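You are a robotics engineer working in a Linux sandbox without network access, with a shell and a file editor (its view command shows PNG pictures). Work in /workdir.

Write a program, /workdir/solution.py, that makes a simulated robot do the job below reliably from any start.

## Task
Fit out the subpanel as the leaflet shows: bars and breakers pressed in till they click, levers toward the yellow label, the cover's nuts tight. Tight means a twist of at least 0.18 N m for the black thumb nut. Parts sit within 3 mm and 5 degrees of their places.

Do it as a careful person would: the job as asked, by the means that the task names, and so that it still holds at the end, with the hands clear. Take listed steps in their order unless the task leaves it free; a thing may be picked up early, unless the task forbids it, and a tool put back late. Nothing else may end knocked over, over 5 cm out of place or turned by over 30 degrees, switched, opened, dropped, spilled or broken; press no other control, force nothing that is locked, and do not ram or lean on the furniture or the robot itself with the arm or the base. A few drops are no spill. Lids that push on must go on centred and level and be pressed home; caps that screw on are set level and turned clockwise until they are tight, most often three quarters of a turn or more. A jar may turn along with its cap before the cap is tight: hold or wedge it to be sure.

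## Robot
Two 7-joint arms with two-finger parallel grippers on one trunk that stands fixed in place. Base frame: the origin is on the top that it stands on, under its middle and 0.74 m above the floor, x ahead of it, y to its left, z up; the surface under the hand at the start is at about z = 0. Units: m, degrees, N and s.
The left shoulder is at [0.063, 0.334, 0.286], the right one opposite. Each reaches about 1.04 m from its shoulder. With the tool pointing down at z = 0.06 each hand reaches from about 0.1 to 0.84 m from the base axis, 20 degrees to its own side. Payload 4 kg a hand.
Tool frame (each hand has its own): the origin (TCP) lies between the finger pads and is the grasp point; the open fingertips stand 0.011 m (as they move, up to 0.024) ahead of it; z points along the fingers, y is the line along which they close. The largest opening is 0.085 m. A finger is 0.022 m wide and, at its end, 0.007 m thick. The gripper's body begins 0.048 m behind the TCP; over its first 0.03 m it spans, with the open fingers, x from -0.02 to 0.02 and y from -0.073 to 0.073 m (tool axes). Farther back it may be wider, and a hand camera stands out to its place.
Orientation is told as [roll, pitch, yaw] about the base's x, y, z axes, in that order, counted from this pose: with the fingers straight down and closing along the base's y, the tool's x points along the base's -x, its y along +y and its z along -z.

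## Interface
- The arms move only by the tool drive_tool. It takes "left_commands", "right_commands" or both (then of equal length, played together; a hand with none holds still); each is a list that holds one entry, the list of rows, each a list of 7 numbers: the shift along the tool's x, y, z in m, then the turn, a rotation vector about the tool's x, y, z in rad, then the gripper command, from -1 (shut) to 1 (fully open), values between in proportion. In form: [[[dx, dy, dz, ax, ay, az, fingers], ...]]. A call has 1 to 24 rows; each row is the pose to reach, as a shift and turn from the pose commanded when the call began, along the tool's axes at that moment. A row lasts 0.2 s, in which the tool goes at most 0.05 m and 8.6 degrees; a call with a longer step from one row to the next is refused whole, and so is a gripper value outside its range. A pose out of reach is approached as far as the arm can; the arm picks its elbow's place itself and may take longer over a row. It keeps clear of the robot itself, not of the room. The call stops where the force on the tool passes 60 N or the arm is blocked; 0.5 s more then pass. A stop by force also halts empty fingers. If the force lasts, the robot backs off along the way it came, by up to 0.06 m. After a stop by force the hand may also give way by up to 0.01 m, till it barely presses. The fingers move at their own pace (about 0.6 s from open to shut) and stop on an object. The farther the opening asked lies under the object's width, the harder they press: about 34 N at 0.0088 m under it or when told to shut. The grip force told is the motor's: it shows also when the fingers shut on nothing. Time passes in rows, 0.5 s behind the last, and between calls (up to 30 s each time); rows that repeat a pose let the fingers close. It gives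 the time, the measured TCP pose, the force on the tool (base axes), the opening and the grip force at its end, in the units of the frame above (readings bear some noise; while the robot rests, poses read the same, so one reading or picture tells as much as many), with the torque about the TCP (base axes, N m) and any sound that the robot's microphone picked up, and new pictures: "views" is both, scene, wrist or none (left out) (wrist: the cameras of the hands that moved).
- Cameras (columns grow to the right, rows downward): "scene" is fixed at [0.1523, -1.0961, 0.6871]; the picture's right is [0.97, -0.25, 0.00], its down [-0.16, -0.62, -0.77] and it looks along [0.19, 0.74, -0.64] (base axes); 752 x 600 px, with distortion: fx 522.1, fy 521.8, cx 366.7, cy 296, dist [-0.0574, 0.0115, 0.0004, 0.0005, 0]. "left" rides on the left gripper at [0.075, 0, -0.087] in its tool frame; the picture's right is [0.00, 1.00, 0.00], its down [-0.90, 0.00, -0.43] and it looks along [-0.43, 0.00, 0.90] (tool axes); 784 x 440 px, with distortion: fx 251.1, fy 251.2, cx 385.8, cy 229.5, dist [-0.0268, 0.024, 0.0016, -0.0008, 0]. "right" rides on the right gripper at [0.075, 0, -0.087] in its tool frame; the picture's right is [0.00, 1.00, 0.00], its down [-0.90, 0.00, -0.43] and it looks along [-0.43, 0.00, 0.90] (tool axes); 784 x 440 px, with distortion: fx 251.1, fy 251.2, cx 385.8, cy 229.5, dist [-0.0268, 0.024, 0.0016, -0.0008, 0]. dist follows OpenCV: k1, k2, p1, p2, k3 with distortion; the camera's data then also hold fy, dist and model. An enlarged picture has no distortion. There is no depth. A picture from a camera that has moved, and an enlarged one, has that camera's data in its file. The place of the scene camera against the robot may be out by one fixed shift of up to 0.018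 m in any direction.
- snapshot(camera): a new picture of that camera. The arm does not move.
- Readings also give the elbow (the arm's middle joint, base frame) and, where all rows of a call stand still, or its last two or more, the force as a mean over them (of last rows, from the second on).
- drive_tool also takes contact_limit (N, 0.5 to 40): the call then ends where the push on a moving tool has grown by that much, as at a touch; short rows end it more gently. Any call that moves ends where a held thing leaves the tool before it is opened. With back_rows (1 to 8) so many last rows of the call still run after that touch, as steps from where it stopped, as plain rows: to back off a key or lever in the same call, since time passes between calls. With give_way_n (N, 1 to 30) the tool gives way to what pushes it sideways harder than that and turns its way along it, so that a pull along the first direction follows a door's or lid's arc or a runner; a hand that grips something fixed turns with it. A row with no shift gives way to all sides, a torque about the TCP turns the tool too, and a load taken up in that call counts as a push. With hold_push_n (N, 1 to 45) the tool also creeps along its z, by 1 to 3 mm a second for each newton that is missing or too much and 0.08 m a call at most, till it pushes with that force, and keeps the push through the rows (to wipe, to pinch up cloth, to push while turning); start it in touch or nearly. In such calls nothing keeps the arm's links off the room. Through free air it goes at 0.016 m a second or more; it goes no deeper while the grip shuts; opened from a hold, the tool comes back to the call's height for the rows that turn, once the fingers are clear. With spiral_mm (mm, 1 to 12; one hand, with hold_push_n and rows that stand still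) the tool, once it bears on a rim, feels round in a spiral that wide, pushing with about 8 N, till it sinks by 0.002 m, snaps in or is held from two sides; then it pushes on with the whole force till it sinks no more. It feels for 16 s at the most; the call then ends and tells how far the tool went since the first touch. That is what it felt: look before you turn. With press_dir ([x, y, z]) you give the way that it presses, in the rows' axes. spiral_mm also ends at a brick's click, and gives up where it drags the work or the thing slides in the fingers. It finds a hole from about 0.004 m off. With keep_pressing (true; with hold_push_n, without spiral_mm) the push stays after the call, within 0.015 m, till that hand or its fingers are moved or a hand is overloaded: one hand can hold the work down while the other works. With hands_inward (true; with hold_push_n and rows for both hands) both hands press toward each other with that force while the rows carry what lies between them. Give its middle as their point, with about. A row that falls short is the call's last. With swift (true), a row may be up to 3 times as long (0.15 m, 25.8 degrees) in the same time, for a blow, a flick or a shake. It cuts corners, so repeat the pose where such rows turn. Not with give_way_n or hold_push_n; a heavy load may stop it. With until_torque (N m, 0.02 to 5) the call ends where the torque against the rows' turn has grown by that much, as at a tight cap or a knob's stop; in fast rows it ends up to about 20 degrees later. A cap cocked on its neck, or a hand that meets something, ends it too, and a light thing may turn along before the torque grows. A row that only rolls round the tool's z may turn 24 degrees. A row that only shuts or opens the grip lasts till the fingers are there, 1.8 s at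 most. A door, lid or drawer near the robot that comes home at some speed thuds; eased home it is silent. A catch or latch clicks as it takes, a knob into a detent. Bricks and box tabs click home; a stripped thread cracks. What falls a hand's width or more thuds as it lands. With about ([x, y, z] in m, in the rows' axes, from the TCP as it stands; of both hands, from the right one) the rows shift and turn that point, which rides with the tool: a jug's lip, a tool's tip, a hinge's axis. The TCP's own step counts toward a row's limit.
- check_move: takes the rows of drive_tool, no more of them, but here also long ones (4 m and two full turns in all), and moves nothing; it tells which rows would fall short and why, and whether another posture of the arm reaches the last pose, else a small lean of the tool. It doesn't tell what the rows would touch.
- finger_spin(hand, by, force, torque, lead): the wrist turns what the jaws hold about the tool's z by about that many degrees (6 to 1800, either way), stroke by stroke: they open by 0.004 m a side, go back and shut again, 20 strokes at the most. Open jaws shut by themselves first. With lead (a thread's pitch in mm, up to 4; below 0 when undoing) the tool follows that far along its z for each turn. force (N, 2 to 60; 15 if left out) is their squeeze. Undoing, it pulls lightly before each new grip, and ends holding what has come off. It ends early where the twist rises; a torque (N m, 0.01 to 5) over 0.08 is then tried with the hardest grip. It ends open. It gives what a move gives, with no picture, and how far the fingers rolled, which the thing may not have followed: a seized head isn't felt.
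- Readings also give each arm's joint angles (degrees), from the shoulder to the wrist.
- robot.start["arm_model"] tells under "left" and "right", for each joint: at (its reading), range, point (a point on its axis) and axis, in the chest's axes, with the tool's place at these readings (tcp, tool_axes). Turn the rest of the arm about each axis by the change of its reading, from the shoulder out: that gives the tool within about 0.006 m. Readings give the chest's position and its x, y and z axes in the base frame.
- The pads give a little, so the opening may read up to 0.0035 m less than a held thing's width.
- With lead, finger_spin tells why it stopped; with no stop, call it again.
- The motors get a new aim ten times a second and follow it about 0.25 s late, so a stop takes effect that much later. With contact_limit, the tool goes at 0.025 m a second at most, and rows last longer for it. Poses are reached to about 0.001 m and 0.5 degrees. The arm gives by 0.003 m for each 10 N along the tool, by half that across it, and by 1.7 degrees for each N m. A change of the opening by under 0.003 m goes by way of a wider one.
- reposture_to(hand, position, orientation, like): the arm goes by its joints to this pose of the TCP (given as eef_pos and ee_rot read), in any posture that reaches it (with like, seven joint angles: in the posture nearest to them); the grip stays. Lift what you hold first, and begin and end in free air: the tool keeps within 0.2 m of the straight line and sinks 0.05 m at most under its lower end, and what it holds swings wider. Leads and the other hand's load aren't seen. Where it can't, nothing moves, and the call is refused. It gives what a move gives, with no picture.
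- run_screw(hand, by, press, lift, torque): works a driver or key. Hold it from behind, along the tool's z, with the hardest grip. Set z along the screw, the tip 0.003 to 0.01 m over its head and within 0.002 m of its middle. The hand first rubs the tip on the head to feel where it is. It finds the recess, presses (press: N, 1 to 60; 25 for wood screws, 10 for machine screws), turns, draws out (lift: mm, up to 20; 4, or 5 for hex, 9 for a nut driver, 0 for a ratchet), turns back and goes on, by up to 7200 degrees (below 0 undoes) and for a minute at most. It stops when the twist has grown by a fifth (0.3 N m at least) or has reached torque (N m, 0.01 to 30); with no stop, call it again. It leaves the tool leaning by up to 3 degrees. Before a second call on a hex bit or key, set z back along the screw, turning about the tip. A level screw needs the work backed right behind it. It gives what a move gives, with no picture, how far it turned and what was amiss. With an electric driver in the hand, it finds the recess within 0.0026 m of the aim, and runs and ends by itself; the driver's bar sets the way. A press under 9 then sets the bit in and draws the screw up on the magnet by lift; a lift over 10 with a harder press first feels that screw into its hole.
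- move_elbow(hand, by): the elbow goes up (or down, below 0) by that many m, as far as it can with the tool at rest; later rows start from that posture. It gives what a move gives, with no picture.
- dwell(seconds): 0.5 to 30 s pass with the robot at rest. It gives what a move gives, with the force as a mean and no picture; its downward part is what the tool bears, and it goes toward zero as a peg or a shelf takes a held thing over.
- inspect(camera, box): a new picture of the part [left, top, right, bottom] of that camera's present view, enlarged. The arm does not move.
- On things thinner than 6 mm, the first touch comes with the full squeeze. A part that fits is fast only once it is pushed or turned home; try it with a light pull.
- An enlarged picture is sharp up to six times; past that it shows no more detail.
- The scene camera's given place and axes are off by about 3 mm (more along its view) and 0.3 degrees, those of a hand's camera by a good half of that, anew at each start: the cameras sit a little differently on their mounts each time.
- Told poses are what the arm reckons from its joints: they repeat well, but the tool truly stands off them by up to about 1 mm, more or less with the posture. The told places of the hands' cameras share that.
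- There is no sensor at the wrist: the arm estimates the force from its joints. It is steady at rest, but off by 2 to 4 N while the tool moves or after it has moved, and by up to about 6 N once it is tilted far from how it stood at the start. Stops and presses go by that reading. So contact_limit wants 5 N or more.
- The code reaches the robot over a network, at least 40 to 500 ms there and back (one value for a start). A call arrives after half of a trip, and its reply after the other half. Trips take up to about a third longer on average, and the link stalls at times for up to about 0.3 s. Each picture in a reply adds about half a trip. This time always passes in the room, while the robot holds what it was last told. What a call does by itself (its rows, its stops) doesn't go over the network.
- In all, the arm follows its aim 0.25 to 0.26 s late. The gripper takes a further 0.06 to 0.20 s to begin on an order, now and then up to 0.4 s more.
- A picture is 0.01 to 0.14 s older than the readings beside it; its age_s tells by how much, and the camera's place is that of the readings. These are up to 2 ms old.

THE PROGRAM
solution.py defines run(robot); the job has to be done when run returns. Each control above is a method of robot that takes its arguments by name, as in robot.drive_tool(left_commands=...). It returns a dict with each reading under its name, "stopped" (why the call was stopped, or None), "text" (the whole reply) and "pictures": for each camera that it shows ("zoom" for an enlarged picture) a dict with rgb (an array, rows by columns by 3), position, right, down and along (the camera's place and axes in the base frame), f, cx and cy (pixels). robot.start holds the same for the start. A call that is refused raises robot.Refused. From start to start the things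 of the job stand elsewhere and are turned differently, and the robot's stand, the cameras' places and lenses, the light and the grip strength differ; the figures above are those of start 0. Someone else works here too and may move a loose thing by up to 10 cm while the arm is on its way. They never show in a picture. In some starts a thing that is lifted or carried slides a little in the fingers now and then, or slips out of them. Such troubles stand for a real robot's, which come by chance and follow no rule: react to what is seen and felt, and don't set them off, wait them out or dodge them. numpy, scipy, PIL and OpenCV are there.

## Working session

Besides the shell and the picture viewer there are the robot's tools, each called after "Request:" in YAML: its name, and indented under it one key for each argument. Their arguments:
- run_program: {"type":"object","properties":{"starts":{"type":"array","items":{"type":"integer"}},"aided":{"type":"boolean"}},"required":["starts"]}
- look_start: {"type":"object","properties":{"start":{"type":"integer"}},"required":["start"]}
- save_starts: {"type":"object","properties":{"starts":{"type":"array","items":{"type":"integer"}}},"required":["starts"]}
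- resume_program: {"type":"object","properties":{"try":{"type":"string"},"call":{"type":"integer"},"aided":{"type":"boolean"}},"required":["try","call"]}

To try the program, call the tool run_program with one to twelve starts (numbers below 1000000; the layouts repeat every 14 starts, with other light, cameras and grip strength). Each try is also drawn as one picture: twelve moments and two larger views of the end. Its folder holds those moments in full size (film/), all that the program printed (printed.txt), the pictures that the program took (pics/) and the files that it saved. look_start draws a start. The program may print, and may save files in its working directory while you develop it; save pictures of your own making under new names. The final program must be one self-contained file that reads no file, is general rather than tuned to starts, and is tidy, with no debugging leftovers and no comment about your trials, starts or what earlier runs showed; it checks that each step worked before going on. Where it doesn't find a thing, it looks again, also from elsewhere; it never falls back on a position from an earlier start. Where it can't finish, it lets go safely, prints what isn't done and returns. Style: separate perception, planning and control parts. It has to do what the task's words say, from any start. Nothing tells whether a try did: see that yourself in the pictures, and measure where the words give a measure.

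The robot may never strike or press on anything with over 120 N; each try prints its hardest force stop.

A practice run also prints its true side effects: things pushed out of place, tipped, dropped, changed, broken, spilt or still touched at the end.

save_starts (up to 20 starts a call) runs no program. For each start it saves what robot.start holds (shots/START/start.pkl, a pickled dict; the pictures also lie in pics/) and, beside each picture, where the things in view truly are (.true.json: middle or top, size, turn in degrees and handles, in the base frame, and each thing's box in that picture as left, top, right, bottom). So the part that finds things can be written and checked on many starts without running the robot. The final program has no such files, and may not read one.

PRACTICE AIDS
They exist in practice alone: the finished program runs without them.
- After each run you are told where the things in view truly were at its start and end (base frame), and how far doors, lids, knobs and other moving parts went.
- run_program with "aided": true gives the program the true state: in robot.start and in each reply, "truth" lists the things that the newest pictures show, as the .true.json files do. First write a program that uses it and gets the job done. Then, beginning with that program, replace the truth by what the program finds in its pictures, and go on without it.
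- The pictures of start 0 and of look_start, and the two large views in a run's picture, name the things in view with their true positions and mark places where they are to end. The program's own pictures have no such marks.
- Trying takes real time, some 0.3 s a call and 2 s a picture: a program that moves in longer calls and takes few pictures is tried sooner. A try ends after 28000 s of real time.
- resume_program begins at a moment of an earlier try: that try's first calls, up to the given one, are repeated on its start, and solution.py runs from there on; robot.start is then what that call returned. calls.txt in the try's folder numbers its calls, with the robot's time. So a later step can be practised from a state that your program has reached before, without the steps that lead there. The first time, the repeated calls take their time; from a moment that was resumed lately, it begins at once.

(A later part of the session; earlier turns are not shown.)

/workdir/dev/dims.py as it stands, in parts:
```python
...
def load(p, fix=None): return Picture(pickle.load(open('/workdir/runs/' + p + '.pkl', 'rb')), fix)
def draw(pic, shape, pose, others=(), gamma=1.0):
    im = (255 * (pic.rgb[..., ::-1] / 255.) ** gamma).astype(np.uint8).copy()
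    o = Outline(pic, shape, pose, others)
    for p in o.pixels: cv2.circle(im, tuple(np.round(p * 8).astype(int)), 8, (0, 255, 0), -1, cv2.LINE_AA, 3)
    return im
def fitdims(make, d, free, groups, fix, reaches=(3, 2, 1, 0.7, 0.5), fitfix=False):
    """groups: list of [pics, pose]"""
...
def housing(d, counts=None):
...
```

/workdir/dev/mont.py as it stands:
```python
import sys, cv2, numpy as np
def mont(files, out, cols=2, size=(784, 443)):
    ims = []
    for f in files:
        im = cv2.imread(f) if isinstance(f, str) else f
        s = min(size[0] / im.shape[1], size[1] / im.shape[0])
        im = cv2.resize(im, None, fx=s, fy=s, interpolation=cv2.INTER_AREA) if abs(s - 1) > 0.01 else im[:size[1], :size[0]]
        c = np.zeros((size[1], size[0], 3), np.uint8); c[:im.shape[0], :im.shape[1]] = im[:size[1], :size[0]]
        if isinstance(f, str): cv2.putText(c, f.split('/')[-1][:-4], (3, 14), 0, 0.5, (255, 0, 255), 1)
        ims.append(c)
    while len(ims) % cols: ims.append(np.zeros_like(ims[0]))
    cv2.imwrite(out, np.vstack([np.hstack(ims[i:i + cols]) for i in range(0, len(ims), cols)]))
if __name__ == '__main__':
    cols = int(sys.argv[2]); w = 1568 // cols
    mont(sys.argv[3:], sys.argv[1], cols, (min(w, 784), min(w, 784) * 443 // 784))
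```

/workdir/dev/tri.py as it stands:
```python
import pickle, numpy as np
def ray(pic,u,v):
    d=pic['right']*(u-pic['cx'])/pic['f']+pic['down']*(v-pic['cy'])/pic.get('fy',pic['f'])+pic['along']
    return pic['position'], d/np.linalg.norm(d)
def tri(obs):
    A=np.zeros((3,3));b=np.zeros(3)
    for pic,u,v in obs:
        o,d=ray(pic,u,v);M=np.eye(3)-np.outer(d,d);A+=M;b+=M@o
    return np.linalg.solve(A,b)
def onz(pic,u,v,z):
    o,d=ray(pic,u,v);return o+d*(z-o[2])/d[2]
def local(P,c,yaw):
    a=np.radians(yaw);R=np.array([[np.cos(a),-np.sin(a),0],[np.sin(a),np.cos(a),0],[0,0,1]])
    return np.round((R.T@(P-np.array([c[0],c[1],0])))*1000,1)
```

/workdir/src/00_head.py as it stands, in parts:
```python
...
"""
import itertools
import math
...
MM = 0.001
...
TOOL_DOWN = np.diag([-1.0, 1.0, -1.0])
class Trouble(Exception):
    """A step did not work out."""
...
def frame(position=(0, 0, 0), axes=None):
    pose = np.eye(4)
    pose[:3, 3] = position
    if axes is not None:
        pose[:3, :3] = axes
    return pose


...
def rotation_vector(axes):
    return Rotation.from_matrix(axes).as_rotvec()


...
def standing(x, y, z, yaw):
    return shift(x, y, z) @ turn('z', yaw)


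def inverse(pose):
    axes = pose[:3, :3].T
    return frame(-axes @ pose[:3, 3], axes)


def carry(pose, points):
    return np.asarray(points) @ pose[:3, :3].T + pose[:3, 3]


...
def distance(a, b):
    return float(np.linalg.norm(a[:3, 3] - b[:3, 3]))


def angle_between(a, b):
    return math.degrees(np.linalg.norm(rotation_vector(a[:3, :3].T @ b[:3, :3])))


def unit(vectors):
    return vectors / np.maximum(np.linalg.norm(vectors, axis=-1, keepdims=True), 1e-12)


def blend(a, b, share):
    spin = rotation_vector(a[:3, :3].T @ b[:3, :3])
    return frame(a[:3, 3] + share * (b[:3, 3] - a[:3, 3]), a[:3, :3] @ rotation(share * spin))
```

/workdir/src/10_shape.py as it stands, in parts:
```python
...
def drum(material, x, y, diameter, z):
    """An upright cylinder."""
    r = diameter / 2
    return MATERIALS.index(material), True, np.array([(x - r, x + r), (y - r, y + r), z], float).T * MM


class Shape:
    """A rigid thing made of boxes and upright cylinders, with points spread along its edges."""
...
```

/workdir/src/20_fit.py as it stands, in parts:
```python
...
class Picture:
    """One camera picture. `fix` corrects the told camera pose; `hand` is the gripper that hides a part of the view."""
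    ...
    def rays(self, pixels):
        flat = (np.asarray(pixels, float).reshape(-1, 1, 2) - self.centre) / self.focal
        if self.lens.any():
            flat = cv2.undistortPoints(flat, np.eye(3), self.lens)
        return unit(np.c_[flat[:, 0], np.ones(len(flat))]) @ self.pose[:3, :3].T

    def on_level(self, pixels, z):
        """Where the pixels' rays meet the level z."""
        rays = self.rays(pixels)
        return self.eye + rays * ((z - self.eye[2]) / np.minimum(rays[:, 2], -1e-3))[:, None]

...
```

View /tmp/a.png

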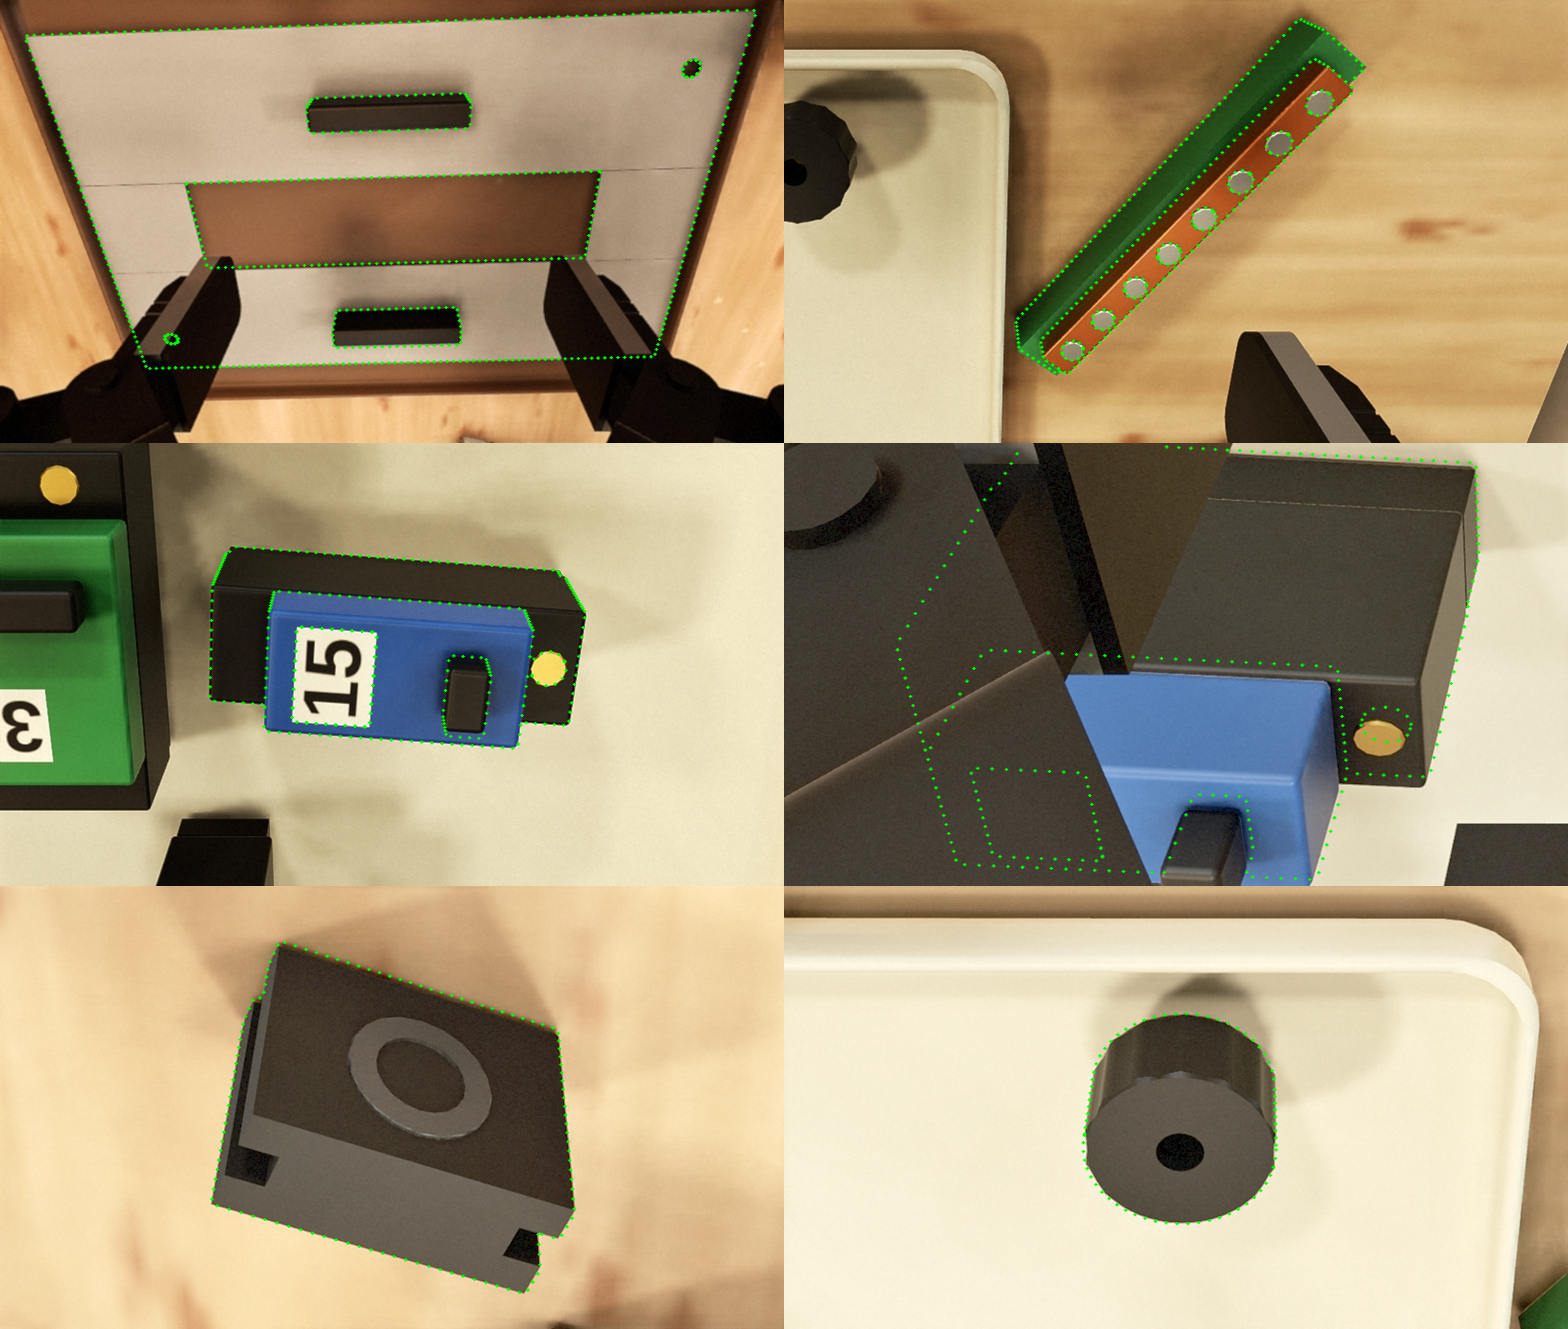

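```bash
cd /workdir/dev; cat > dims3.py <<'EOF'
from dims import *
from mont import mont
d, fix, HP = pickle.load(open('/tmp/hd.pkl', 'rb'))
for k in ['top','nz','rz','hz','cz','dz']: d[k]+=71-66.22
d['bz']=18; d['fz']=22
fix[1]+=0.429*4.78e-3; fix[2]-=0.903*4.78e-3
pics = [load('005_start3/H%d' % i, fix) for i in range(6)] + [load('005_start3/' + n, fix) for n in ['stud', 'notch', 'slot', 'slot2', 'notch2']]+[load('004_start3/' + n, fix) for n in ['h0_0','h0_1','h0_2','h0_3','h2_0']]
g = [[pics, HP]]
fitdims(housing, d, [k for k in d if k not in ('ri','top')], g, fix, (3, 2, 1.2, 0.8, 0.6), True)
from tri import tri, local
def P(p,u,v): return (p.eye, p.rays([[u,v]])[0])
def T(*rs):
    A=np.zeros((3,3));b=np.zeros(3)
    for o,r in rs: M=np.eye(3)-np.outer(r,r);A+=M;b+=M@o
    return (carry(inverse(g[0][1]),np.linalg.solve(A,b))*1000).round(1)
def Z(p,u,v,z): return (carry(inverse(g[0][1]),p.on_level([[u,v]],z/1000)[0])*1000).round(1)
def X(p,u,v,ax,val):
    I=inverse(g[0][1]);o=carry(I,p.eye);r=I[:3,:3]@p.rays([[u,v]])[0];return ((o+r*(val/1000-o[ax])/r[ax])*1000).round(1)
s2=pics[9]; n2=pics[10]
print('floor at pan end',X(s2,400,528-443+2,0,105.7),'pan top',X(s2,400,546-443,0,105.7))
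for u,v in [(104,604),(104,610),(118,773),(118,780),(62,578),(72,585),(82,580),(104,570),(240,718),(135,785)]: print(u,v,Z(s2,u,v-443,38.2),Z(s2,u,v-443,36))
print('board',X(n2,100,555-443,0,155),'notch',X(n2,400,603-443,0,155),X(n2,1058-784,603-443,0,155),X(n2,1350-784,606-443,0,155),X(n2,1022-784,664-443,0,155),X(n2,1034-784,664-443,0,155))
print('stud top',X(pics[6],365,305,1,74))
im=pics[8].rgb; 
mont([draw(pics[i], housing(d), g[0][1],gamma=0.5) for i in (9,11)], '/tmp/a.png')
EOF
python3 dims3.py
```

```text
Traceback (most recent call last):
  File "/workdir/dev/dims3.py", line 9, in <module>
    fitdims(housing, d, [k for k in d if k not in ('ri','top')], g, fix, (3, 2, 1.2, 0.8, 0.6), True)
    ~~~~~~~^^^^^^^^^^^^^^^^^^^^^^^^^^^^^^^^^^^^^^^^^^^^^^^^^^^^^^^^^^^^^^^^^^^^^^^^^^^^^^^^^^^^^^^^^^
  File "/workdir/dev/dims.py", line 31, in fitdims
    r = least_squares(res, np.zeros(len(free) + 6 + 3 * len(groups)), loss='cauchy', f_scale=reach / 3, diff_step=None, x_scale=1.0, max_nfev=12)
  File "/workdir/dev/dims.py", line 27, in res
    loc = s.edges(carry(inverse(P), o.picture.eye))[0][o.index]
          ~~~~~~~~~~~~~~~~~~~~~~~~~~~~~~~~~~~~~~~~~~~~^^^^^^^^^
IndexError: index 5982 is out of bounds for axis 0 with size 5980
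```

View /tmp/a.png

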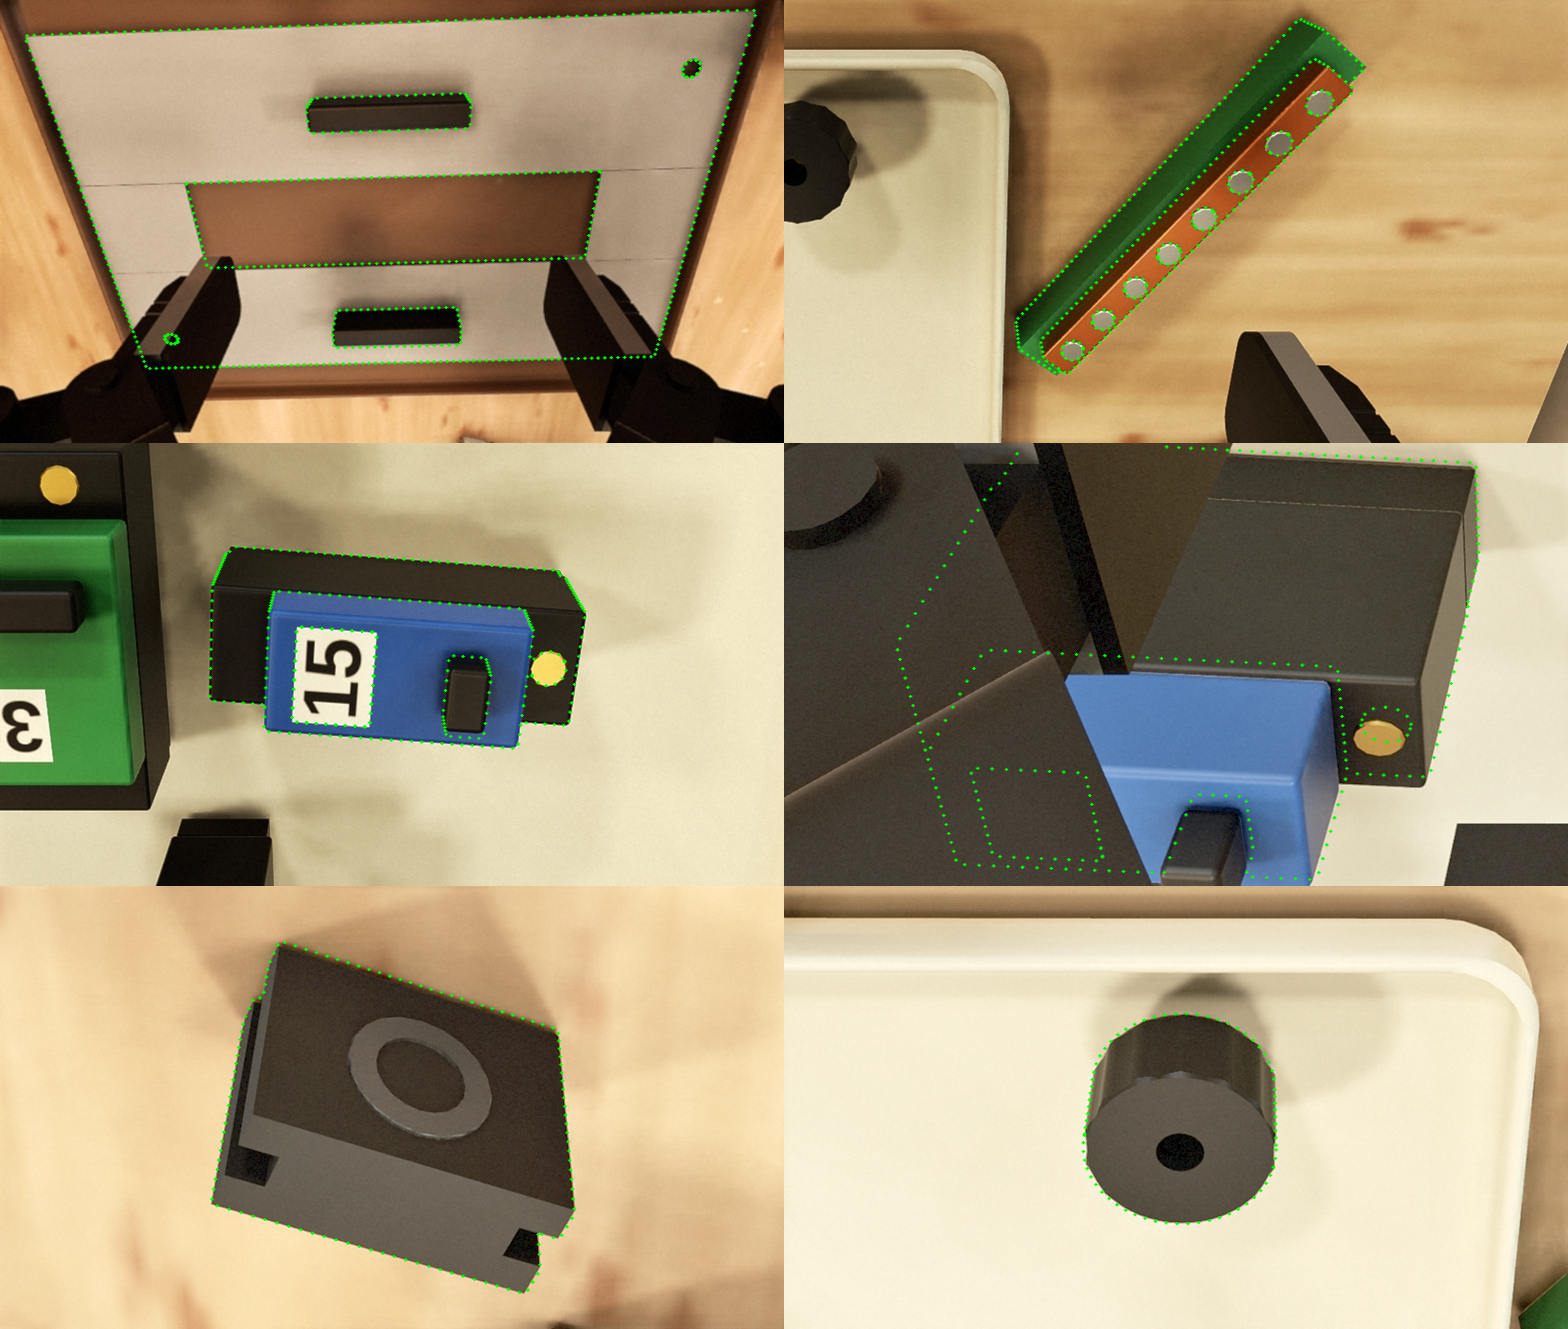

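```bash
cd /workdir/dev; sed -i "s/not in ('ri','top')/not in ('ri','top','fz','bz')/" dims3.py; python3 dims3.py
```

```text
{'L': 310.29, 'W': 194.3, 't': 3.94, 'nz': 44.55, 'nw': 31.09, 'sx': 134.36, 'sy': 74.19, 'pd': 18.26, 'rl': 211.71, 'ro': 43.17, 'rz': 38.3, 'hl': 117.41, 'hy': 66.12, 'hw': 21.34, 'hz': 33.8, 'cz': 29.57, 'p': 25.44, 'dz': 36.01, 'cy': 10.02, 'cw': 14.06, 'cl': 28.66} med 0.118 fix [-0.02  1.21 -3.13] [-0.209  0.01   0.111]
  pose [345.5 220.9   0. ] -90.64
floor at pan end [105.7   1.3  24.2] pan top [105.7   1.3  29. ]
104 604 [101.6  38.2  38.2] [100.4  38.7  36. ]
104 610 [100.8  38.2  38.2] [99.6 38.7 36. ]
118 773 [76.3 38.1 38.2] [74.8 38.6 36. ]
118 780 [75.2 38.2 38.2] [73.6 38.7 36. ]
62 578 [105.2  43.1  38.2] [104.1  43.7  36. ]
72 585 [104.2  42.   38.2] [103.1  42.5  36. ]
82 580 [105.   40.7  38.2] [103.8  41.2  36. ]
104 570 [106.4  37.8  38.2] [105.3  38.3  36. ]
240 718 [85.1 21.7 38.2] [83.7 22.  36. ]
135 785 [74.4 36.  38.2] [72.9 36.5 36. ]
board [155.   38.2  19.7] notch [155.    2.   43.5] [155.   15.4  44.3] [155.  -15.7  43.9] [155.   16.8  69.2] [155.   15.7  69.2]
stud top [134.2  74.   86.7]
```

```bash
cd /workdir; cat > src/15_models.py <<'EOF'

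# The housing's frame: x along the row of slots, left to right as seen from the yellow label, which is on the -y wall.
SLOT_PITCH, RIM_HEIGHT, STUD_TOP = 25.4, 71.0, 87.0
STUDS = ((-134.2, -74.0), (134.2, 74.0))


def housing_shape():
    solids = [box('board', 340, 224, (0, 20)), box('grey', 309, 193, (20, 24)), box('black', 211.5, 76, (24, 29.3))]
    for side, (x, y) in zip((-1, 1), STUDS):
        ends = (side * 155.1, side * 151.1)
        for material, wall, notch in (('grey', (20, 70.7), (20, 44.1)), ('rim', (70.7, RIM_HEIGHT), (44.1, 44.4))):
            solids += [box(material, 310.2, (side * 97.1, side * 93.1), wall), box(material, ends, 31, notch),
                       box(material, ends, (15.5, 93.1), wall), box(material, ends, (-93.1, -15.5), wall)]
        solids += [drum('grey', x, y, 18.2, (24, 70.7)), drum('rim', x, y, 18.2, (70.7, RIM_HEIGHT)),
                   drum('steel', x, y, 6, (RIM_HEIGHT, STUD_TOP - 1)),
                   box('black', 211.5, (side * 38, side * 43.1), (24, 38)),
                   box('black', 117.3, (side * 55.45, side * 76.75), (24, 33.8))]
    for i in range(9):
        x = (i - 4) * SLOT_PITCH
        solids.append(box('black', (x - 0.8, x + 0.8), 76, (29.3, 36)))
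    for i in range(8):
        x, y = (i - 3.5) * SLOT_PITCH, 10 * (-1) ** i
        solids.append(box('copper', (x - 7, x + 7), (y - 14.3, y + 14.3), (29.3, 29.55)))
    return Shape(solids, 5)


def cover_shape():
    solids = []
    for side, (x, y) in zip((-1, 1), STUDS):
        solids += [box('plate', 310, (side * 26.2, side * 97), (0, 3)), box('plate', (side * 103.5, side * 155), 52.4, (0, 3)),
                   box('black', 69, (side * 55.5, side * 66.5), (3, 21)), drum('black', x, y, 7.6, (2.9, 3.05))]
    return Shape(solids, 4)


def breaker_shape(colour, poles=1):
    """The lever is toward -y."""
    extra = (poles - 1) * SLOT_PITCH
    solids = [box('black', 22.6 + extra, 74.6, (0, 9)), box('black', 24.5 + extra, 75, (9, 40)),
              box(colour, 24.3 + extra, 49.8, (40, 55)), box('white', 19.2, (4.5, 19.7), (55, 55.1)),
              box('black', 12.2 + extra, (-16.7, -9.7), (55, 65))]
    solids += [drum('brass', (i - (poles - 1) / 2) * SLOT_PITCH, -31.4, 7.1, (40, 40.5)) for i in range(poles)]
    return Shape(solids, 2.5)


def bar_shape(base, strip):
    solids = [box(base, 110, 14, (0, 14.5)), box(strip, 98.3, 8.4, (14.5, 23.2))]
    return Shape(solids + [drum('steel', (i - 3.5) * 12.1, 0, 5.6, (23.2, 24)) for i in range(8)], 2.5)


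def grommet_shape():
    cheeks = [box('black', (side * 2.6, side * 7.3), 40.1, (0, 30.7)) for side in (-1, 1)]
    return Shape(cheeks + [box('black', 5.2, 29.6, (4, 30.7))], 1.5)


def nut_shape():
    return Shape([drum('black', 0, 0, 26.5, (7, 21)), drum('brass', 0, 0, 12, (0, 7))], 1.5)


def leaflet_shape():
    """The card, with its origin in the middle of the lower edge and y up its slope."""
    return Shape([box('white', 420, (0, 328), (-2, 0))], 12)


LEAFLET_SLOPE = 54.0
HOUSING, LEAFLET = housing_shape(), leaflet_shape()

# The gripper, in the tool's frame.
FULL_OPENING = 0.0853
CAMERA_ON_TOOL = frame((0.075, 0, -0.087), Rotation.from_matrix([[0, -0.903, -0.429], [1, 0, 0], [0, -0.429, 0.903]]).as_matrix())


def fingertip(opening):
    """How far the fingertips stand ahead of the TCP."""
    return (math.sqrt(57.5 ** 2 - (37 - (FULL_OPENING - opening) / MM / 2) ** 2) - 33) * MM


@functools.cache
def gripper_shape(opening_mm, camera=True, pad=0.0):
    """The gripper at an opening; `pad` makes it thicker all round."""
    inner, tip = opening_mm / 2, fingertip(opening_mm * MM) / MM

    def part(width, y, z):
        return box('hand', width + 2 * pad, (min(y) - pad, max(y) + pad), (min(z) - pad, max(z) + pad))

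    solids = [part(30, (-22, 22), (-60, -45)), part(30, (-40, 40), (-95, -60)), drum('hand', 0, 0, 76, (-160, -95))]
    for s in (-1, 1):
        solids += [part(22, (s * inner, s * (inner + 7)), (tip - 37.5, tip)),
                   part(16, (s * (inner + 7), s * (inner + 12.5)), (tip - 38, tip - 6)),
                   part(27, (s * inner, s * (inner + 18)), (tip - 42, tip - 37.5)),
                   part(30, (s * inner, s * (inner + 31)), (tip - 54, tip - 42))]
        for share in (0.2, 0.5, 0.8):
            y, z = inner + 7 + share * (6 - inner), tip - 45 + share * (-33 - tip)
            solids.append(part(39, (s * (y - 9), s * (y + 9)), (z - 9, z + 9)))
            y, z = inner + 25 + share * (33 - inner), tip - 50 + share * (-28 - tip)
            solids.append(part(16, (s * (y - 9), s * (y + 9)), (z - 9, z + 9)))
    if camera:
        solids += [box('hand', (63, 94), 32, (-113, -77)), box('hand', (-55, -30), 30, (-118, -77)),
                   box('hand', (30, 79), 96, (-172, -126))]
    return Shape(solids, 7)

EOF
sed -i 's/^import itertools/import functools\nimport itertools/' src/00_head.py
cat > src/40_kin.py <<'EOF'

# ======================================================================================================================
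# Planning: the arms' kinematics
# ======================================================================================================================

class Chain:
    """One arm's joints, from the model that the robot tells at its start. Angles are in radians."""

    WRIST_TO_TCP = 0.31
    MARGINS = np.radians([6, 6, 6, 0, 6, 6, 6])

    def __init__(self, start, side):
        model = start['arm_model'][side]
        chest = frame(start['chest position'], np.array(start['chest axes']).T)
        self.zero = np.radians(model['at'])
        self.low, self.high = np.radians(model['range']).T + np.array([self.MARGINS, -self.MARGINS])
        self.low[3], self.high[3] = self.low[3] + math.radians(8), self.high[3] - math.radians(3)
        self.points, self.axes = carry(chest, model['point']), unit(np.array(model['axis']) @ chest[:3, :3].T)
        self.tool = chest @ frame(model['tcp'], Rotation.from_matrix(np.array(model['tool_axes']).T).as_matrix())
        self.cross = np.array([np.cross(np.eye(3), axis) for axis in self.axes])
        self.foot = self.points[0, :2]

    def forward(self, joints):
        """The tool's pose, and a point on each joint's axis with that axis."""
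        change = (joints - self.zero)[:, None, None]
        turns = np.eye(3) + np.sin(change) * self.cross + (1 - np.cos(change)) * (self.cross @ self.cross)
        axes, offset = np.eye(3), np.zeros(3)
        points, directions = np.empty((7, 3)), np.empty((7, 3))
        for i in range(7):
            points[i], directions[i] = axes @ self.points[i] + offset, axes @ self.axes[i]
            axes = axes @ turns[i]
            offset = points[i] - axes @ self.points[i]
        return frame(offset, axes) @ self.tool, points, directions

    def solve(self, pose, near=None):
        """Joint angles for a tool pose with the elbow straight up, or None where there are none."""
        wrist = pose[:3, 3] - self.WRIST_TO_TCP * pose[:3, 2] - self.points[1]
        if not 0.22 < np.linalg.norm(wrist) < 0.75:
            return None
        if near is None:
            joints = np.radians([0.0, 25, 0, 90, 0, 65, 0])
            joints[0] = math.atan2(wrist[1], wrist[0]) * np.sign(self.axes[0, 2])
            tool, _, directions = self.forward(joints)
            spin = tool[:3, :3].T @ pose[:3, :3]
            joints[6] = math.atan2(spin[1, 0] - spin[0, 1], spin[0, 0] + spin[1, 1]) * np.sign(directions[6] @ tool[:3, 2])
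        else:
            joints = near.copy()
        free = [0, 1, 3, 4, 5, 6]
        for _ in range(25):
            tool, points, directions = self.forward(joints)
            error = np.r_[pose[:3, 3] - tool[:3, 3], 0.3 * cv2.Rodrigues(pose[:3, :3] @ tool[:3, :3].T)[0][:, 0]]
            if np.abs(error).max() < 0.3 * MM:
                if near is None:
                    joints = (joints + np.pi) % (2 * np.pi) - np.pi
                return joints if ((joints > self.low) & (joints < self.high)).all() else None
            slopes = np.vstack([np.cross(directions, tool[:3, 3] - points).T, 0.3 * directions.T])[:, free]
            step = slopes.T @ np.linalg.solve(slopes @ slopes.T + 1e-4 * np.eye(6), error)
            joints[free] += step / max(1, np.abs(step).max() / 0.5)
        return None

    def links(self, joints):
        """Balls that cover the column, upper arm, forearm and wrist: their centres, radii, and which link each is of."""
        tool, points, _ = self.forward(joints)
        corners = [np.r_[self.foot, 0.02], points[1], points[3], points[5], tool[:3, 3] - 0.15 * tool[:3, 2]]
        centres = np.vstack([np.linspace(a, b, 12) for a, b in itertools.pairwise(corners)])
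        return centres, np.repeat([0.047, 0.055, 0.048, 0.043], 12), np.repeat(range(4), 12)

EOF
cat > src/60_arm.py <<'EOF'

# ======================================================================================================================
# Control: one arm
# ======================================================================================================================

class Arm:
    """Moves one hand by poses in the base frame and takes its camera's pictures."""

    def __init__(self, robot, side):
        self.robot, self.side = robot, side
        self.chain = Chain(robot.start, side)
        self.reply = robot.start
        self.aim, self.opening = self.pose, FULL_OPENING
        self.camera_fix = np.zeros(6)
        lens = robot.start['pictures'][side]
        self.focal, self.centre = lens['f'], np.array([lens['cx'], lens['cy']])
        self.picture_size = np.array(lens['rgb'].shape[1::-1])

    def reading(self, name):
        return np.array(self.reply[f'{self.side}_{name}'], float)

    @property
    def pose(self):
        return frame(self.reading('eef_pos'), Rotation.from_euler('xyz', self.reading('ee_rot'), degrees=True).as_matrix() @ TOOL_DOWN)

    @property
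    def joints(self):
        return np.radians(self.reading('joint angles'))

    @property
    def width(self):
        return float(self.reading('gripper_width'))

    @property
    def stopped(self):
        return self.reply['stopped']

    def call(self, control, **arguments):
        try:
            self.reply = getattr(self.robot, control)(**arguments)
        except self.robot.Refused as refusal:
            raise Trouble(f'{control} was refused: {refusal}') from None
        return self.reply

    def rows(self, poses):
        fingers = float(np.clip(2 * self.opening / FULL_OPENING - 1, -1, 1))
        steps = [inverse(self.aim) @ pose for pose in poses]
        return {f'{self.side}_commands': [[[*s[:3, 3].tolist(), *rotation_vector(s[:3, :3]).tolist(), fingers] for s in steps]]}

    def follow(self, poses, **options):
        """Drive through the poses, one to a row. Returns whether the last one was commanded without a stop."""
        for first in range(0, len(poses), 24):
            part = poses[first:first + 24]
            self.call('drive_tool', views='none', **self.rows(part), **options)
            self.aim = part[-1]
            if self.stopped or distance(self.pose, self.aim) > 2.5 * MM or angle_between(self.pose, self.aim) > 2:
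                self.aim = self.pose
            if self.stopped:
                return False
        return True

    def steps(self, waypoints, step, rest=0):
        """Rows along the waypoints, none longer than `step` or 7.5 degrees, easing in and out."""
        poses = [self.aim, *waypoints]
        lengths = [max(distance(a, b) / step, angle_between(a, b) / 7.5, 1e-6) for a, b in itertools.pairwise(poses)]
        marks = np.r_[0, np.cumsum(lengths)]
        sizes = np.ones(math.ceil(marks[-1] - 1e-3) or 1)
        if len(sizes) > 2:
            sizes = np.r_[0.35, 0.7, sizes[2:], 0.65, 0.3]
        rows = []
        for mark in np.cumsum(sizes) / sizes.sum() * marks[-1]:
            i = min(np.searchsorted(marks, mark, 'right') - 1, len(lengths) - 1)
            rows.append(blend(poses[i], poses[i + 1], min(1.0, (mark - marks[i]) / lengths[i])))
        return rows + rows[-1:] * rest

    def move(self, *waypoints, step=0.044, rest=0, **options):
        return self.follow(self.steps(waypoints, step, rest), **options)

    def settle(self, target, tolerance=0.3 * MM):
        """Go to a pose nearby in free air and take out what error remains."""
        self.move(target, step=0.02, rest=1)
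        for _ in range(2):
            if distance(self.pose, target) < tolerance and angle_between(self.pose, target) < 0.3:
                break
            self.follow([self.aim @ inverse(self.pose) @ target] * 2)

    def set_fingers(self, opening):
        self.opening = opening
        self.follow([self.aim])

    def look(self, points, least=0.0):
        """An enlarged picture that holds these points, and at least `least` metres around them."""
        camera = self.pose @ CAMERA_ON_TOOL
        local = carry(inverse(camera), np.atleast_2d(points))
        depth = np.maximum(local[:, 2:], 0.02)
        pixels = self.centre + self.focal * local[:, :2] / depth
        margin = self.focal * least / depth + 4
        low, high = (pixels - margin).min(0), (pixels + margin).max(0)
        low, high = np.clip(low, 0, self.picture_size), np.clip(high, 0, self.picture_size)
        size = self.picture_size * max(((high - low) / self.picture_size).max(), 1 / 6)
        corner = np.clip((low + high - size) / 2, 0, self.picture_size - size)
        return self.picture([*corner, *(corner + size)])

    def picture(self, window):
        reply = self.robot.inspect(camera=self.side, box=[int(round(v)) for v in window])
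        data = reply['pictures']['zoom']
        hand = gripper_shape(round(self.width / MM), camera=False, pad=1.5)
        picture = Picture(data, self.camera_fix, [(hand, self.pose)])
        picture.tool = self.pose
        return picture

EOF
cat > dev/build.py <<'EOF'
import sys, glob
def source(extra=()):
    return ''.join(open(f).read() for f in sorted(glob.glob('/workdir/src/*.py')) + ['/workdir/dev/%s.py' % e for e in extra])
if __name__ == '__main__':
    open('/workdir/solution.py', 'w').write(source(sys.argv[1:]))
    compile(source(sys.argv[1:]), 'solution.py', 'exec')
EOF
cat > dev/rec.py <<'EOF'

import pickle, time
_n = [0]
_t = {}
_pic0 = Arm.picture
def _picture(self, window):
    t0 = time.time()
    p = _pic0(self, window)
    _t['pic'] = _t.get('pic', 0) + time.time() - t0
    _n[0] += 1
    p.number = _n[0]
    with open('p%03d.pkl' % _n[0], 'wb') as f:
        pickle.dump(dict(jpg=cv2.imencode('.webp', p.rgb[..., ::-1], [cv2.IMWRITE_WEBP_QUALITY, 96])[1], position=p.told[:3, 3], right=p.told[:3, 0], down=p.told[:3, 1], along=p.told[:3, 2], f=p.focal[0], cx=p.centre[0], cy=p.centre[1], fix=p.fix.copy(), tool=p.tool, width=self.width, side=self.side, time=self.reply['time_s']), f)
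    return p
Arm.picture = _picture
_call0 = Arm.call
def _call(self, control, **a):
    t0 = time.time()
    try:
        return _call0(self, control, **a)
    finally:
        _t['call'] = _t.get('call', 0) + time.time() - t0
        _t['n'] = _t.get('n', 0) + 1
Arm.call = _call
def fmt(P):
    return '[%.1f %.1f %.1f | %s]' % (*(P[:3, 3] * 1000), ' '.join('%.2f' % v for v in Rotation.from_matrix(P[:3, :3]).as_euler('xyz', degrees=True)))
def said(arm):
    keep = [l for l in arm.reply['text'].split('\n') if not l.startswith(('left' if arm.side == 'right' else 'right', 'chest')) and 'elbow' not in l and 'joints allow' not in l]
    return ' ; '.join(keep).replace(arm.side + '_', '')
def jpath(arm, target, n=16):
    q0 = arm.joints; q1 = arm.chain.solve(target)
    ps = [arm.chain.forward(q0 + (q1 - q0) * s)[0] for s in np.linspace(0, 1, n + 1)[1:-1]]
    ok = arm.move(*ps, target, rest=1)
    print('  go', arm.side, np.degrees(q1).round(), np.degrees(arm.joints).round(), arm.stopped, arm.reply['time_s'])
def down(x, y, z, yaw): return standing(x, y, z, yaw) @ frame(axes=TOOL_DOWN)
EOF
cat > dev/x_survey.py <<'EOF'

def run(robot):
    t0 = time.time()
    arms = [Arm(robot, 'left'), Arm(robot, 'right')]
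    arms.sort(key=lambda a: abs(a.pose[1, 3]))
    for a in arms:
        s = 1 if a.side == 'left' else -1
        jpath(a, down(0.32, s * 0.62, 0.34, -90 * s))
    for a in arms:
        s = 1 if a.side == 'left' else -1
        a.reply = a.call('dwell', seconds=0.5)
        for x, y in [(0.32, 0.695), (0.34, 0.43), (0.32, 0.165)]:
            jpath(a, down(x, s * (y - 0.075), 0.34, -90 * s))
            a.picture([392 - 255, 0, 392 + 255, 286])
        jpath(a, down(0.25, s * 0.62, 0.34, -90 * s))
    print(_t, time.time() - t0)
EOF
python3 dev/build.py rec x_survey
```

```text
(no output)
```

Request:
run_program:
  starts: [14,16,21]

```text
start 14: the program ran to its end; ended at 44 s after 20 calls; force stops 0; side effects: none; picture: runs/006_start14/film.png
truly, at the start (base frame, m): subpanel housing middle [0.356, -0.306, 0.044], turned -72.0 degrees; cable grommet middle [0.24, 0.183, 0.019], turned 121.0 degrees; cable grommet middle [0.18, 0.05, 0.015], turned -41.0 degrees; subpanel cover middle [0.369, -0.667, 0.015], turned 4.0 degrees; green double breaker middle [0.24, 0.271, 0.033], turned -37.0 degrees; red breaker middle [0.405, 0.271, 0.033], turned -39.0 degrees; yellow breaker middle [0.381, 0.122, 0.037], turned 25.0 degrees; blue breaker middle [0.483, 0.18, 0.037], turned 93.0 degrees; red breaker middle [0.146, -0.014, 0.033], turned 68.0 degrees; blue breaker middle [0.456, 0.034, 0.037], turned 32.0 degrees; yellow breaker middle [0.437, -0.057, 0.033], turned -94.0 degrees; white neutral bar middle [0.369, -0.667, 0.016], turned 4.0 degrees; green ground bar middle [0.322, 0.014, 0.016], turned 1.0 degrees; black thumb nut middle [0.158, 0.127, 0.011], turned 18.0 degrees; black thumb nut middle [0.317, 0.059, 0.015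], turned 120.0 degrees; subpanel leaflet middle [0.668, -0.204, 0.133], turned -87.0 degrees
truly, at the end (base frame, m): subpanel housing middle [0.356, -0.306, 0.044], turned -72.0 degrees; cable grommet middle [0.24, 0.183, 0.019], turned 121.0 degrees; cable grommet middle [0.18, 0.05, 0.015], turned -41.0 degrees; subpanel cover middle [0.369, -0.667, 0.015], turned 4.0 degrees; green double breaker middle [0.24, 0.271, 0.033], turned -37.0 degrees; red breaker middle [0.405, 0.271, 0.033], turned -39.0 degrees; yellow breaker middle [0.381, 0.122, 0.037], turned 25.0 degrees; blue breaker middle [0.483, 0.18, 0.037], turned 93.0 degrees; red breaker middle [0.146, -0.014, 0.033], turned 68.0 degrees; blue breaker middle [0.456, 0.034, 0.037], turned 32.0 degrees; yellow breaker middle [0.437, -0.057, 0.033], turned -94.0 degrees; white neutral bar middle [0.369, -0.667, 0.016], turned 4.0 degrees; green ground bar middle [0.322, 0.014, 0.016], turned 1.0 degrees; black thumb nut middle [0.158, 0.127, 0.011], turned 18.0 degrees; black thumb nut middle [0.317, 0.059, 0.015], turned 120.0 degrees; brown cover tray middle [0.369, -0.667, 0.007], turned -86.0 degrees
  go left [-48.  11.   0.  88.  -0.  81. -42.] [-19.  11.  36.  89.  -7.  81. -34.] None 9.3
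  go right [-48.  11.   0.  88.   0.  81. -42.] [  2.  17.  67.  90. -16.  84. -24.] None 18.7
  go left [-48.  11.   0.  88.  -0.  81. -42.] [-19.  11.  36.  89.  -7.  81. -34.] None 20.9
  go left [ -5.  -4.   0. 104.  -0.  80. -85.] [  9.  -4.  14. 104.   1.  80. -86.] None 23.9
  go left [  42.    6.    0.   94.   -0.   80. -132.] [  33.    7.  -10.   94.    1.   80. -134.] None 26.9
  go left [-57.   5.   0.  95.  -0.  80. -33.] [-29.   5.  32.  96.  -3.  80. -29.] None 31.3
  go right [-48.  11.   0.  88.   0.  81. -42.] [  2.  17.  67.  90. -16.  83. -24.] None 33.5
  go right [ -5.  -4.   0. 104.   0.  80. -85.] [ 48.  -8.  47. 105.   6.  80. -92.] None 36.7
  go right [  42.    6.    0.   94.    0.   80. -132.] [  63.    6.   22.   94.   -2.   80. -130.] None 39.7
  go right [-57.   5.   0.  95.   0.  80. -33.] [ -4.   7.  61.  96.  -6.  80. -25.] None 44.1
{'call': 44.5826575756073, 'n': 14, 'pic': 11.835286140441895} 56.74775147438049

start 16: the program ran to its end; ended at 38 s after 19 calls; force stops 0; side effects: none; picture: runs/006_start16/film.png
truly, at the start (base frame, m): subpanel housing middle [0.347, 0.179, 0.044], turned -170.0 degrees; cable grommet middle [0.16, 0.658, 0.015], turned -124.0 degrees; cable grommet middle [0.341, 0.514, 0.019], turned 43.0 degrees; subpanel cover middle [0.387, -0.262, 0.015], turned 6.0 degrees; green double breaker middle [0.152, 0.417, 0.033], turned 169.0 degrees; red breaker middle [0.342, 0.424, 0.037], turned -177.0 degrees; yellow breaker middle [0.475, 0.464, 0.037], turned -90.0 degrees; blue breaker middle [0.176, 0.541, 0.033], turned 47.0 degrees; red breaker middle [0.246, 0.683, 0.033], turned -5.0 degrees; blue breaker middle [0.475, 0.412, 0.037], turned -90.0 degrees; yellow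 breaker middle [0.456, 0.56, 0.037], turned -121.0 degrees; white neutral bar middle [0.443, -0.014, 0.012], turned 159.0 degrees; green ground bar middle [0.297, 0.49, 0.016], turned -90.0 degrees; black thumb nut middle [0.39, 0.413, 0.015], turned 160.0 degrees; black thumb nut middle [0.395, 0.334, 0.013], turned -16.0 degrees; cream breaker tray middle [0.376, 0.49, 0.007], turned -90.0 degrees
truly, at the end (base frame, m): subpanel housing middle [0.347, 0.179, 0.044], turned -170.0 degrees; cable grommet middle [0.16, 0.658, 0.015], turned -124.0 degrees; cable grommet middle [0.341, 0.514, 0.019], turned 43.0 degrees; subpanel cover middle [0.387, -0.262, 0.015], turned 6.0 degrees; green double breaker middle [0.152, 0.417, 0.033], turned 169.0 degrees; red breaker middle [0.342, 0.424, 0.037], turned -177.0 degrees; yellow breaker middle [0.475, 0.464, 0.037], turned -90.0 degrees; blue breaker middle [0.176, 0.541, 0.033], turned 47.0 degrees; red breaker middle [0.246, 0.683, 0.033], turned -5.0 degrees; blue breaker middle [0.475, 0.412, 0.037], turned -90.0 degrees; yellow breaker middle [0.456, 0.56, 0.037], turned -121.0 degrees; white neutral bar middle [0.443, -0.014, 0.012], turned 159.0 degrees; green ground bar middle [0.297, 0.49, 0.016], turned -90.0 degrees; black thumb nut middle [0.39, 0.413, 0.015], turned 160.0 degrees; black thumb nut middle [0.395, 0.334, 0.013], turned -16.0 degrees; cream breaker tray middle [0.376, 0.49, 0.007], turned -90.0 degrees
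  go right [-48.  11.   0.  88.  -0.  81. -42.] [  5.  20.  75.  90. -20.  85. -19.] None 9.0
  go left [-48.  11.   0.  88.   0.  81. -42.] [-48.  11.   0.  88.  -0.  81. -41.] None 12.8
  go right [-48.  11.   0.  88.  -0.  81. -42.] [  5.  20.  74.  90. -19.  85. -20.] None 15.1
  go right [ -5.  -4.   0. 104.  -0.  80. -85.] [ 64. -11.  58. 105.   9.  81. -97.] None 18.7
  go right [  43.    6.    0.   94.   -0.   80. -132.] [  72.    6.   33.   95.   -3.   80. -128.] None 21.5
  go right [-57.   5.   0.  95.  -0.  80. -33.] [  3.   8.  69.  97.  -7.  81. -23.] None 25.7
  go left [-48.  11.   0.  88.   0.  81. -42.] [-48.  11.   1.  88.  -0.  81. -41.] None 27.8
  go left [ -5.  -4.   0. 104.   0.  80. -85.] [-23.  -4. -16. 104.  -1.  80. -83.] None 30.6
  go left [  43.    6.    0.   94.    0.   80. -133.] [   5.    9.  -44.   93.    6.   80. -140.] None 33.4
  go left [-57.   5.   0.  95.   0.  80. -33.] [-57.   5.   0.  95.   0.  80. -33.] None 37.6
{'call': 38.84112739562988, 'n': 13, 'pic': 12.455109596252441} 51.6183340549469

start 21: the program ran to its end; ended at 38 s after 19 calls; force stops 0; side effects: none; picture: runs/006_start21/film.png
truly, at the start (base frame, m): subpanel housing middle [0.328, 0.125, 0.044], turned -169.0 degrees; cable grommet middle [0.175, 0.592, 0.015], turned 19.0 degrees; cable grommet middle [0.157, 0.337, 0.015], turned 112.0 degrees; subpanel cover middle [0.323, -0.266, 0.015], turned -7.0 degrees; green double breaker middle [0.142, 0.519, 0.033], turned 76.0 degrees; red breaker middle [0.277, 0.66, 0.033], turned 94.0 degrees; yellow breaker middle [0.288, 0.565, 0.037], turned 117.0 degrees; blue breaker middle [0.406, 0.536, 0.037], turned 5.0 degrees; red breaker middle [0.438, 0.707, 0.033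], turned -147.0 degrees; blue breaker middle [0.475, 0.412, 0.037], turned -90.0 degrees; yellow breaker middle [0.466, 0.533, 0.037], turned 162.0 degrees; white neutral bar middle [0.445, -0.091, 0.012], turned -178.0 degrees; green ground bar middle [0.335, 0.461, 0.016], turned -7.0 degrees; black thumb nut middle [0.24, 0.448, 0.016], turned -134.0 degrees; black thumb nut middle [0.137, 0.441, 0.011], turned -26.0 degrees; subpanel leaflet middle [0.659, 0.124, 0.133], turned -82.0 degrees
truly, at the end (base frame, m): subpanel housing middle [0.328, 0.125, 0.044], turned -169.0 degrees; cable grommet middle [0.175, 0.592, 0.015], turned 19.0 degrees; cable grommet middle [0.157, 0.337, 0.015], turned 112.0 degrees; subpanel cover middle [0.323, -0.266, 0.015], turned -7.0 degrees; green double breaker middle [0.142, 0.519, 0.033], turned 76.0 degrees; red breaker middle [0.277, 0.66, 0.033], turned 94.0 degrees; yellow breaker middle [0.288, 0.565, 0.037], turned 117.0 degrees; blue breaker middle [0.406, 0.536, 0.037], turned 5.0 degrees; red breaker middle [0.438, 0.707, 0.033], turned -147.0 degrees; blue breaker middle [0.475, 0.412, 0.037], turned -90.0 degrees; yellow breaker middle [0.466, 0.533, 0.037], turned 162.0 degrees; white neutral bar middle [0.445, -0.091, 0.012], turned -178.0 degrees; green ground bar middle [0.335, 0.461, 0.016], turned -7.0 degrees; black thumb nut middle [0.24, 0.448, 0.016], turned -134.0 degrees; black thumb nut middle [0.137, 0.441, 0.011], turned -26.0 degrees; cream breaker tray middle [0.375, 0.49, 0.007], turned -90.0 degrees
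  go right [-48.  11.   0.  88.  -0.  81. -42.] [  7.  22.  80.  90. -22.  86. -16.] None 9.0
  go left [-48.  11.   0.  88.   0.  81. -42.] [-40.  11.  10.  89.  -2.  81. -40.] None 12.9
  go right [-48.  11.   0.  88.  -0.  81. -42.] [  6.  22.  79.  90. -22.  86. -16.] None 15.2
  go right [ -5.  -4.   0. 104.  -0.  80. -85.] [ 80.  27. 121. 106. -23.  89. -45.] None 18.2
  go right [  43.    6.    0.   94.   -0.   80. -133.] [101.  44. 114.  96. -40. 102. -80.] None 21.1
  go right [-57.   5.   0.  95.  -0.  80. -33.] [ 12.  17.  90.  97. -17.  84. -10.] None 25.4
  go left [-48.  11.   0.  88.   0.  81. -42.] [-40.  11.  10.  89.  -2.  81. -40.] None 27.5
  go left [ -5.  -4.   0. 104.   0.  80. -85.] [-15.  -4.  -8. 104.  -1.  80. -83.] None 30.4
  go left [  42.    6.    0.   94.    0.   80. -133.] [  15.    8.  -32.   93.    4.   80. -137.] None 33.3
  go left [-57.   5.   0.  95.   0.  80. -33.] [-46.   5.  13.  95.  -1.  80. -32.] None 37.5
{'call': 37.75905799865723, 'n': 13, 'pic': 11.073577165603638} 49.15903186798096
```

```bash
cd /workdir; ls runs; ls runs/*start16; df -h /workdir | tail -1
```

```text
002_start3
003_start3
004_start3
005_start3
006_start14
006_start16
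006_start21
calls.txt
film
film.png
p001.pkl
p002.pkl
p003.pkl
p004.pkl
p005.pkl
p006.pkl
pics
printed.txt
solution.py
/dev/vda        252G  1.6G   80G   2% /
```

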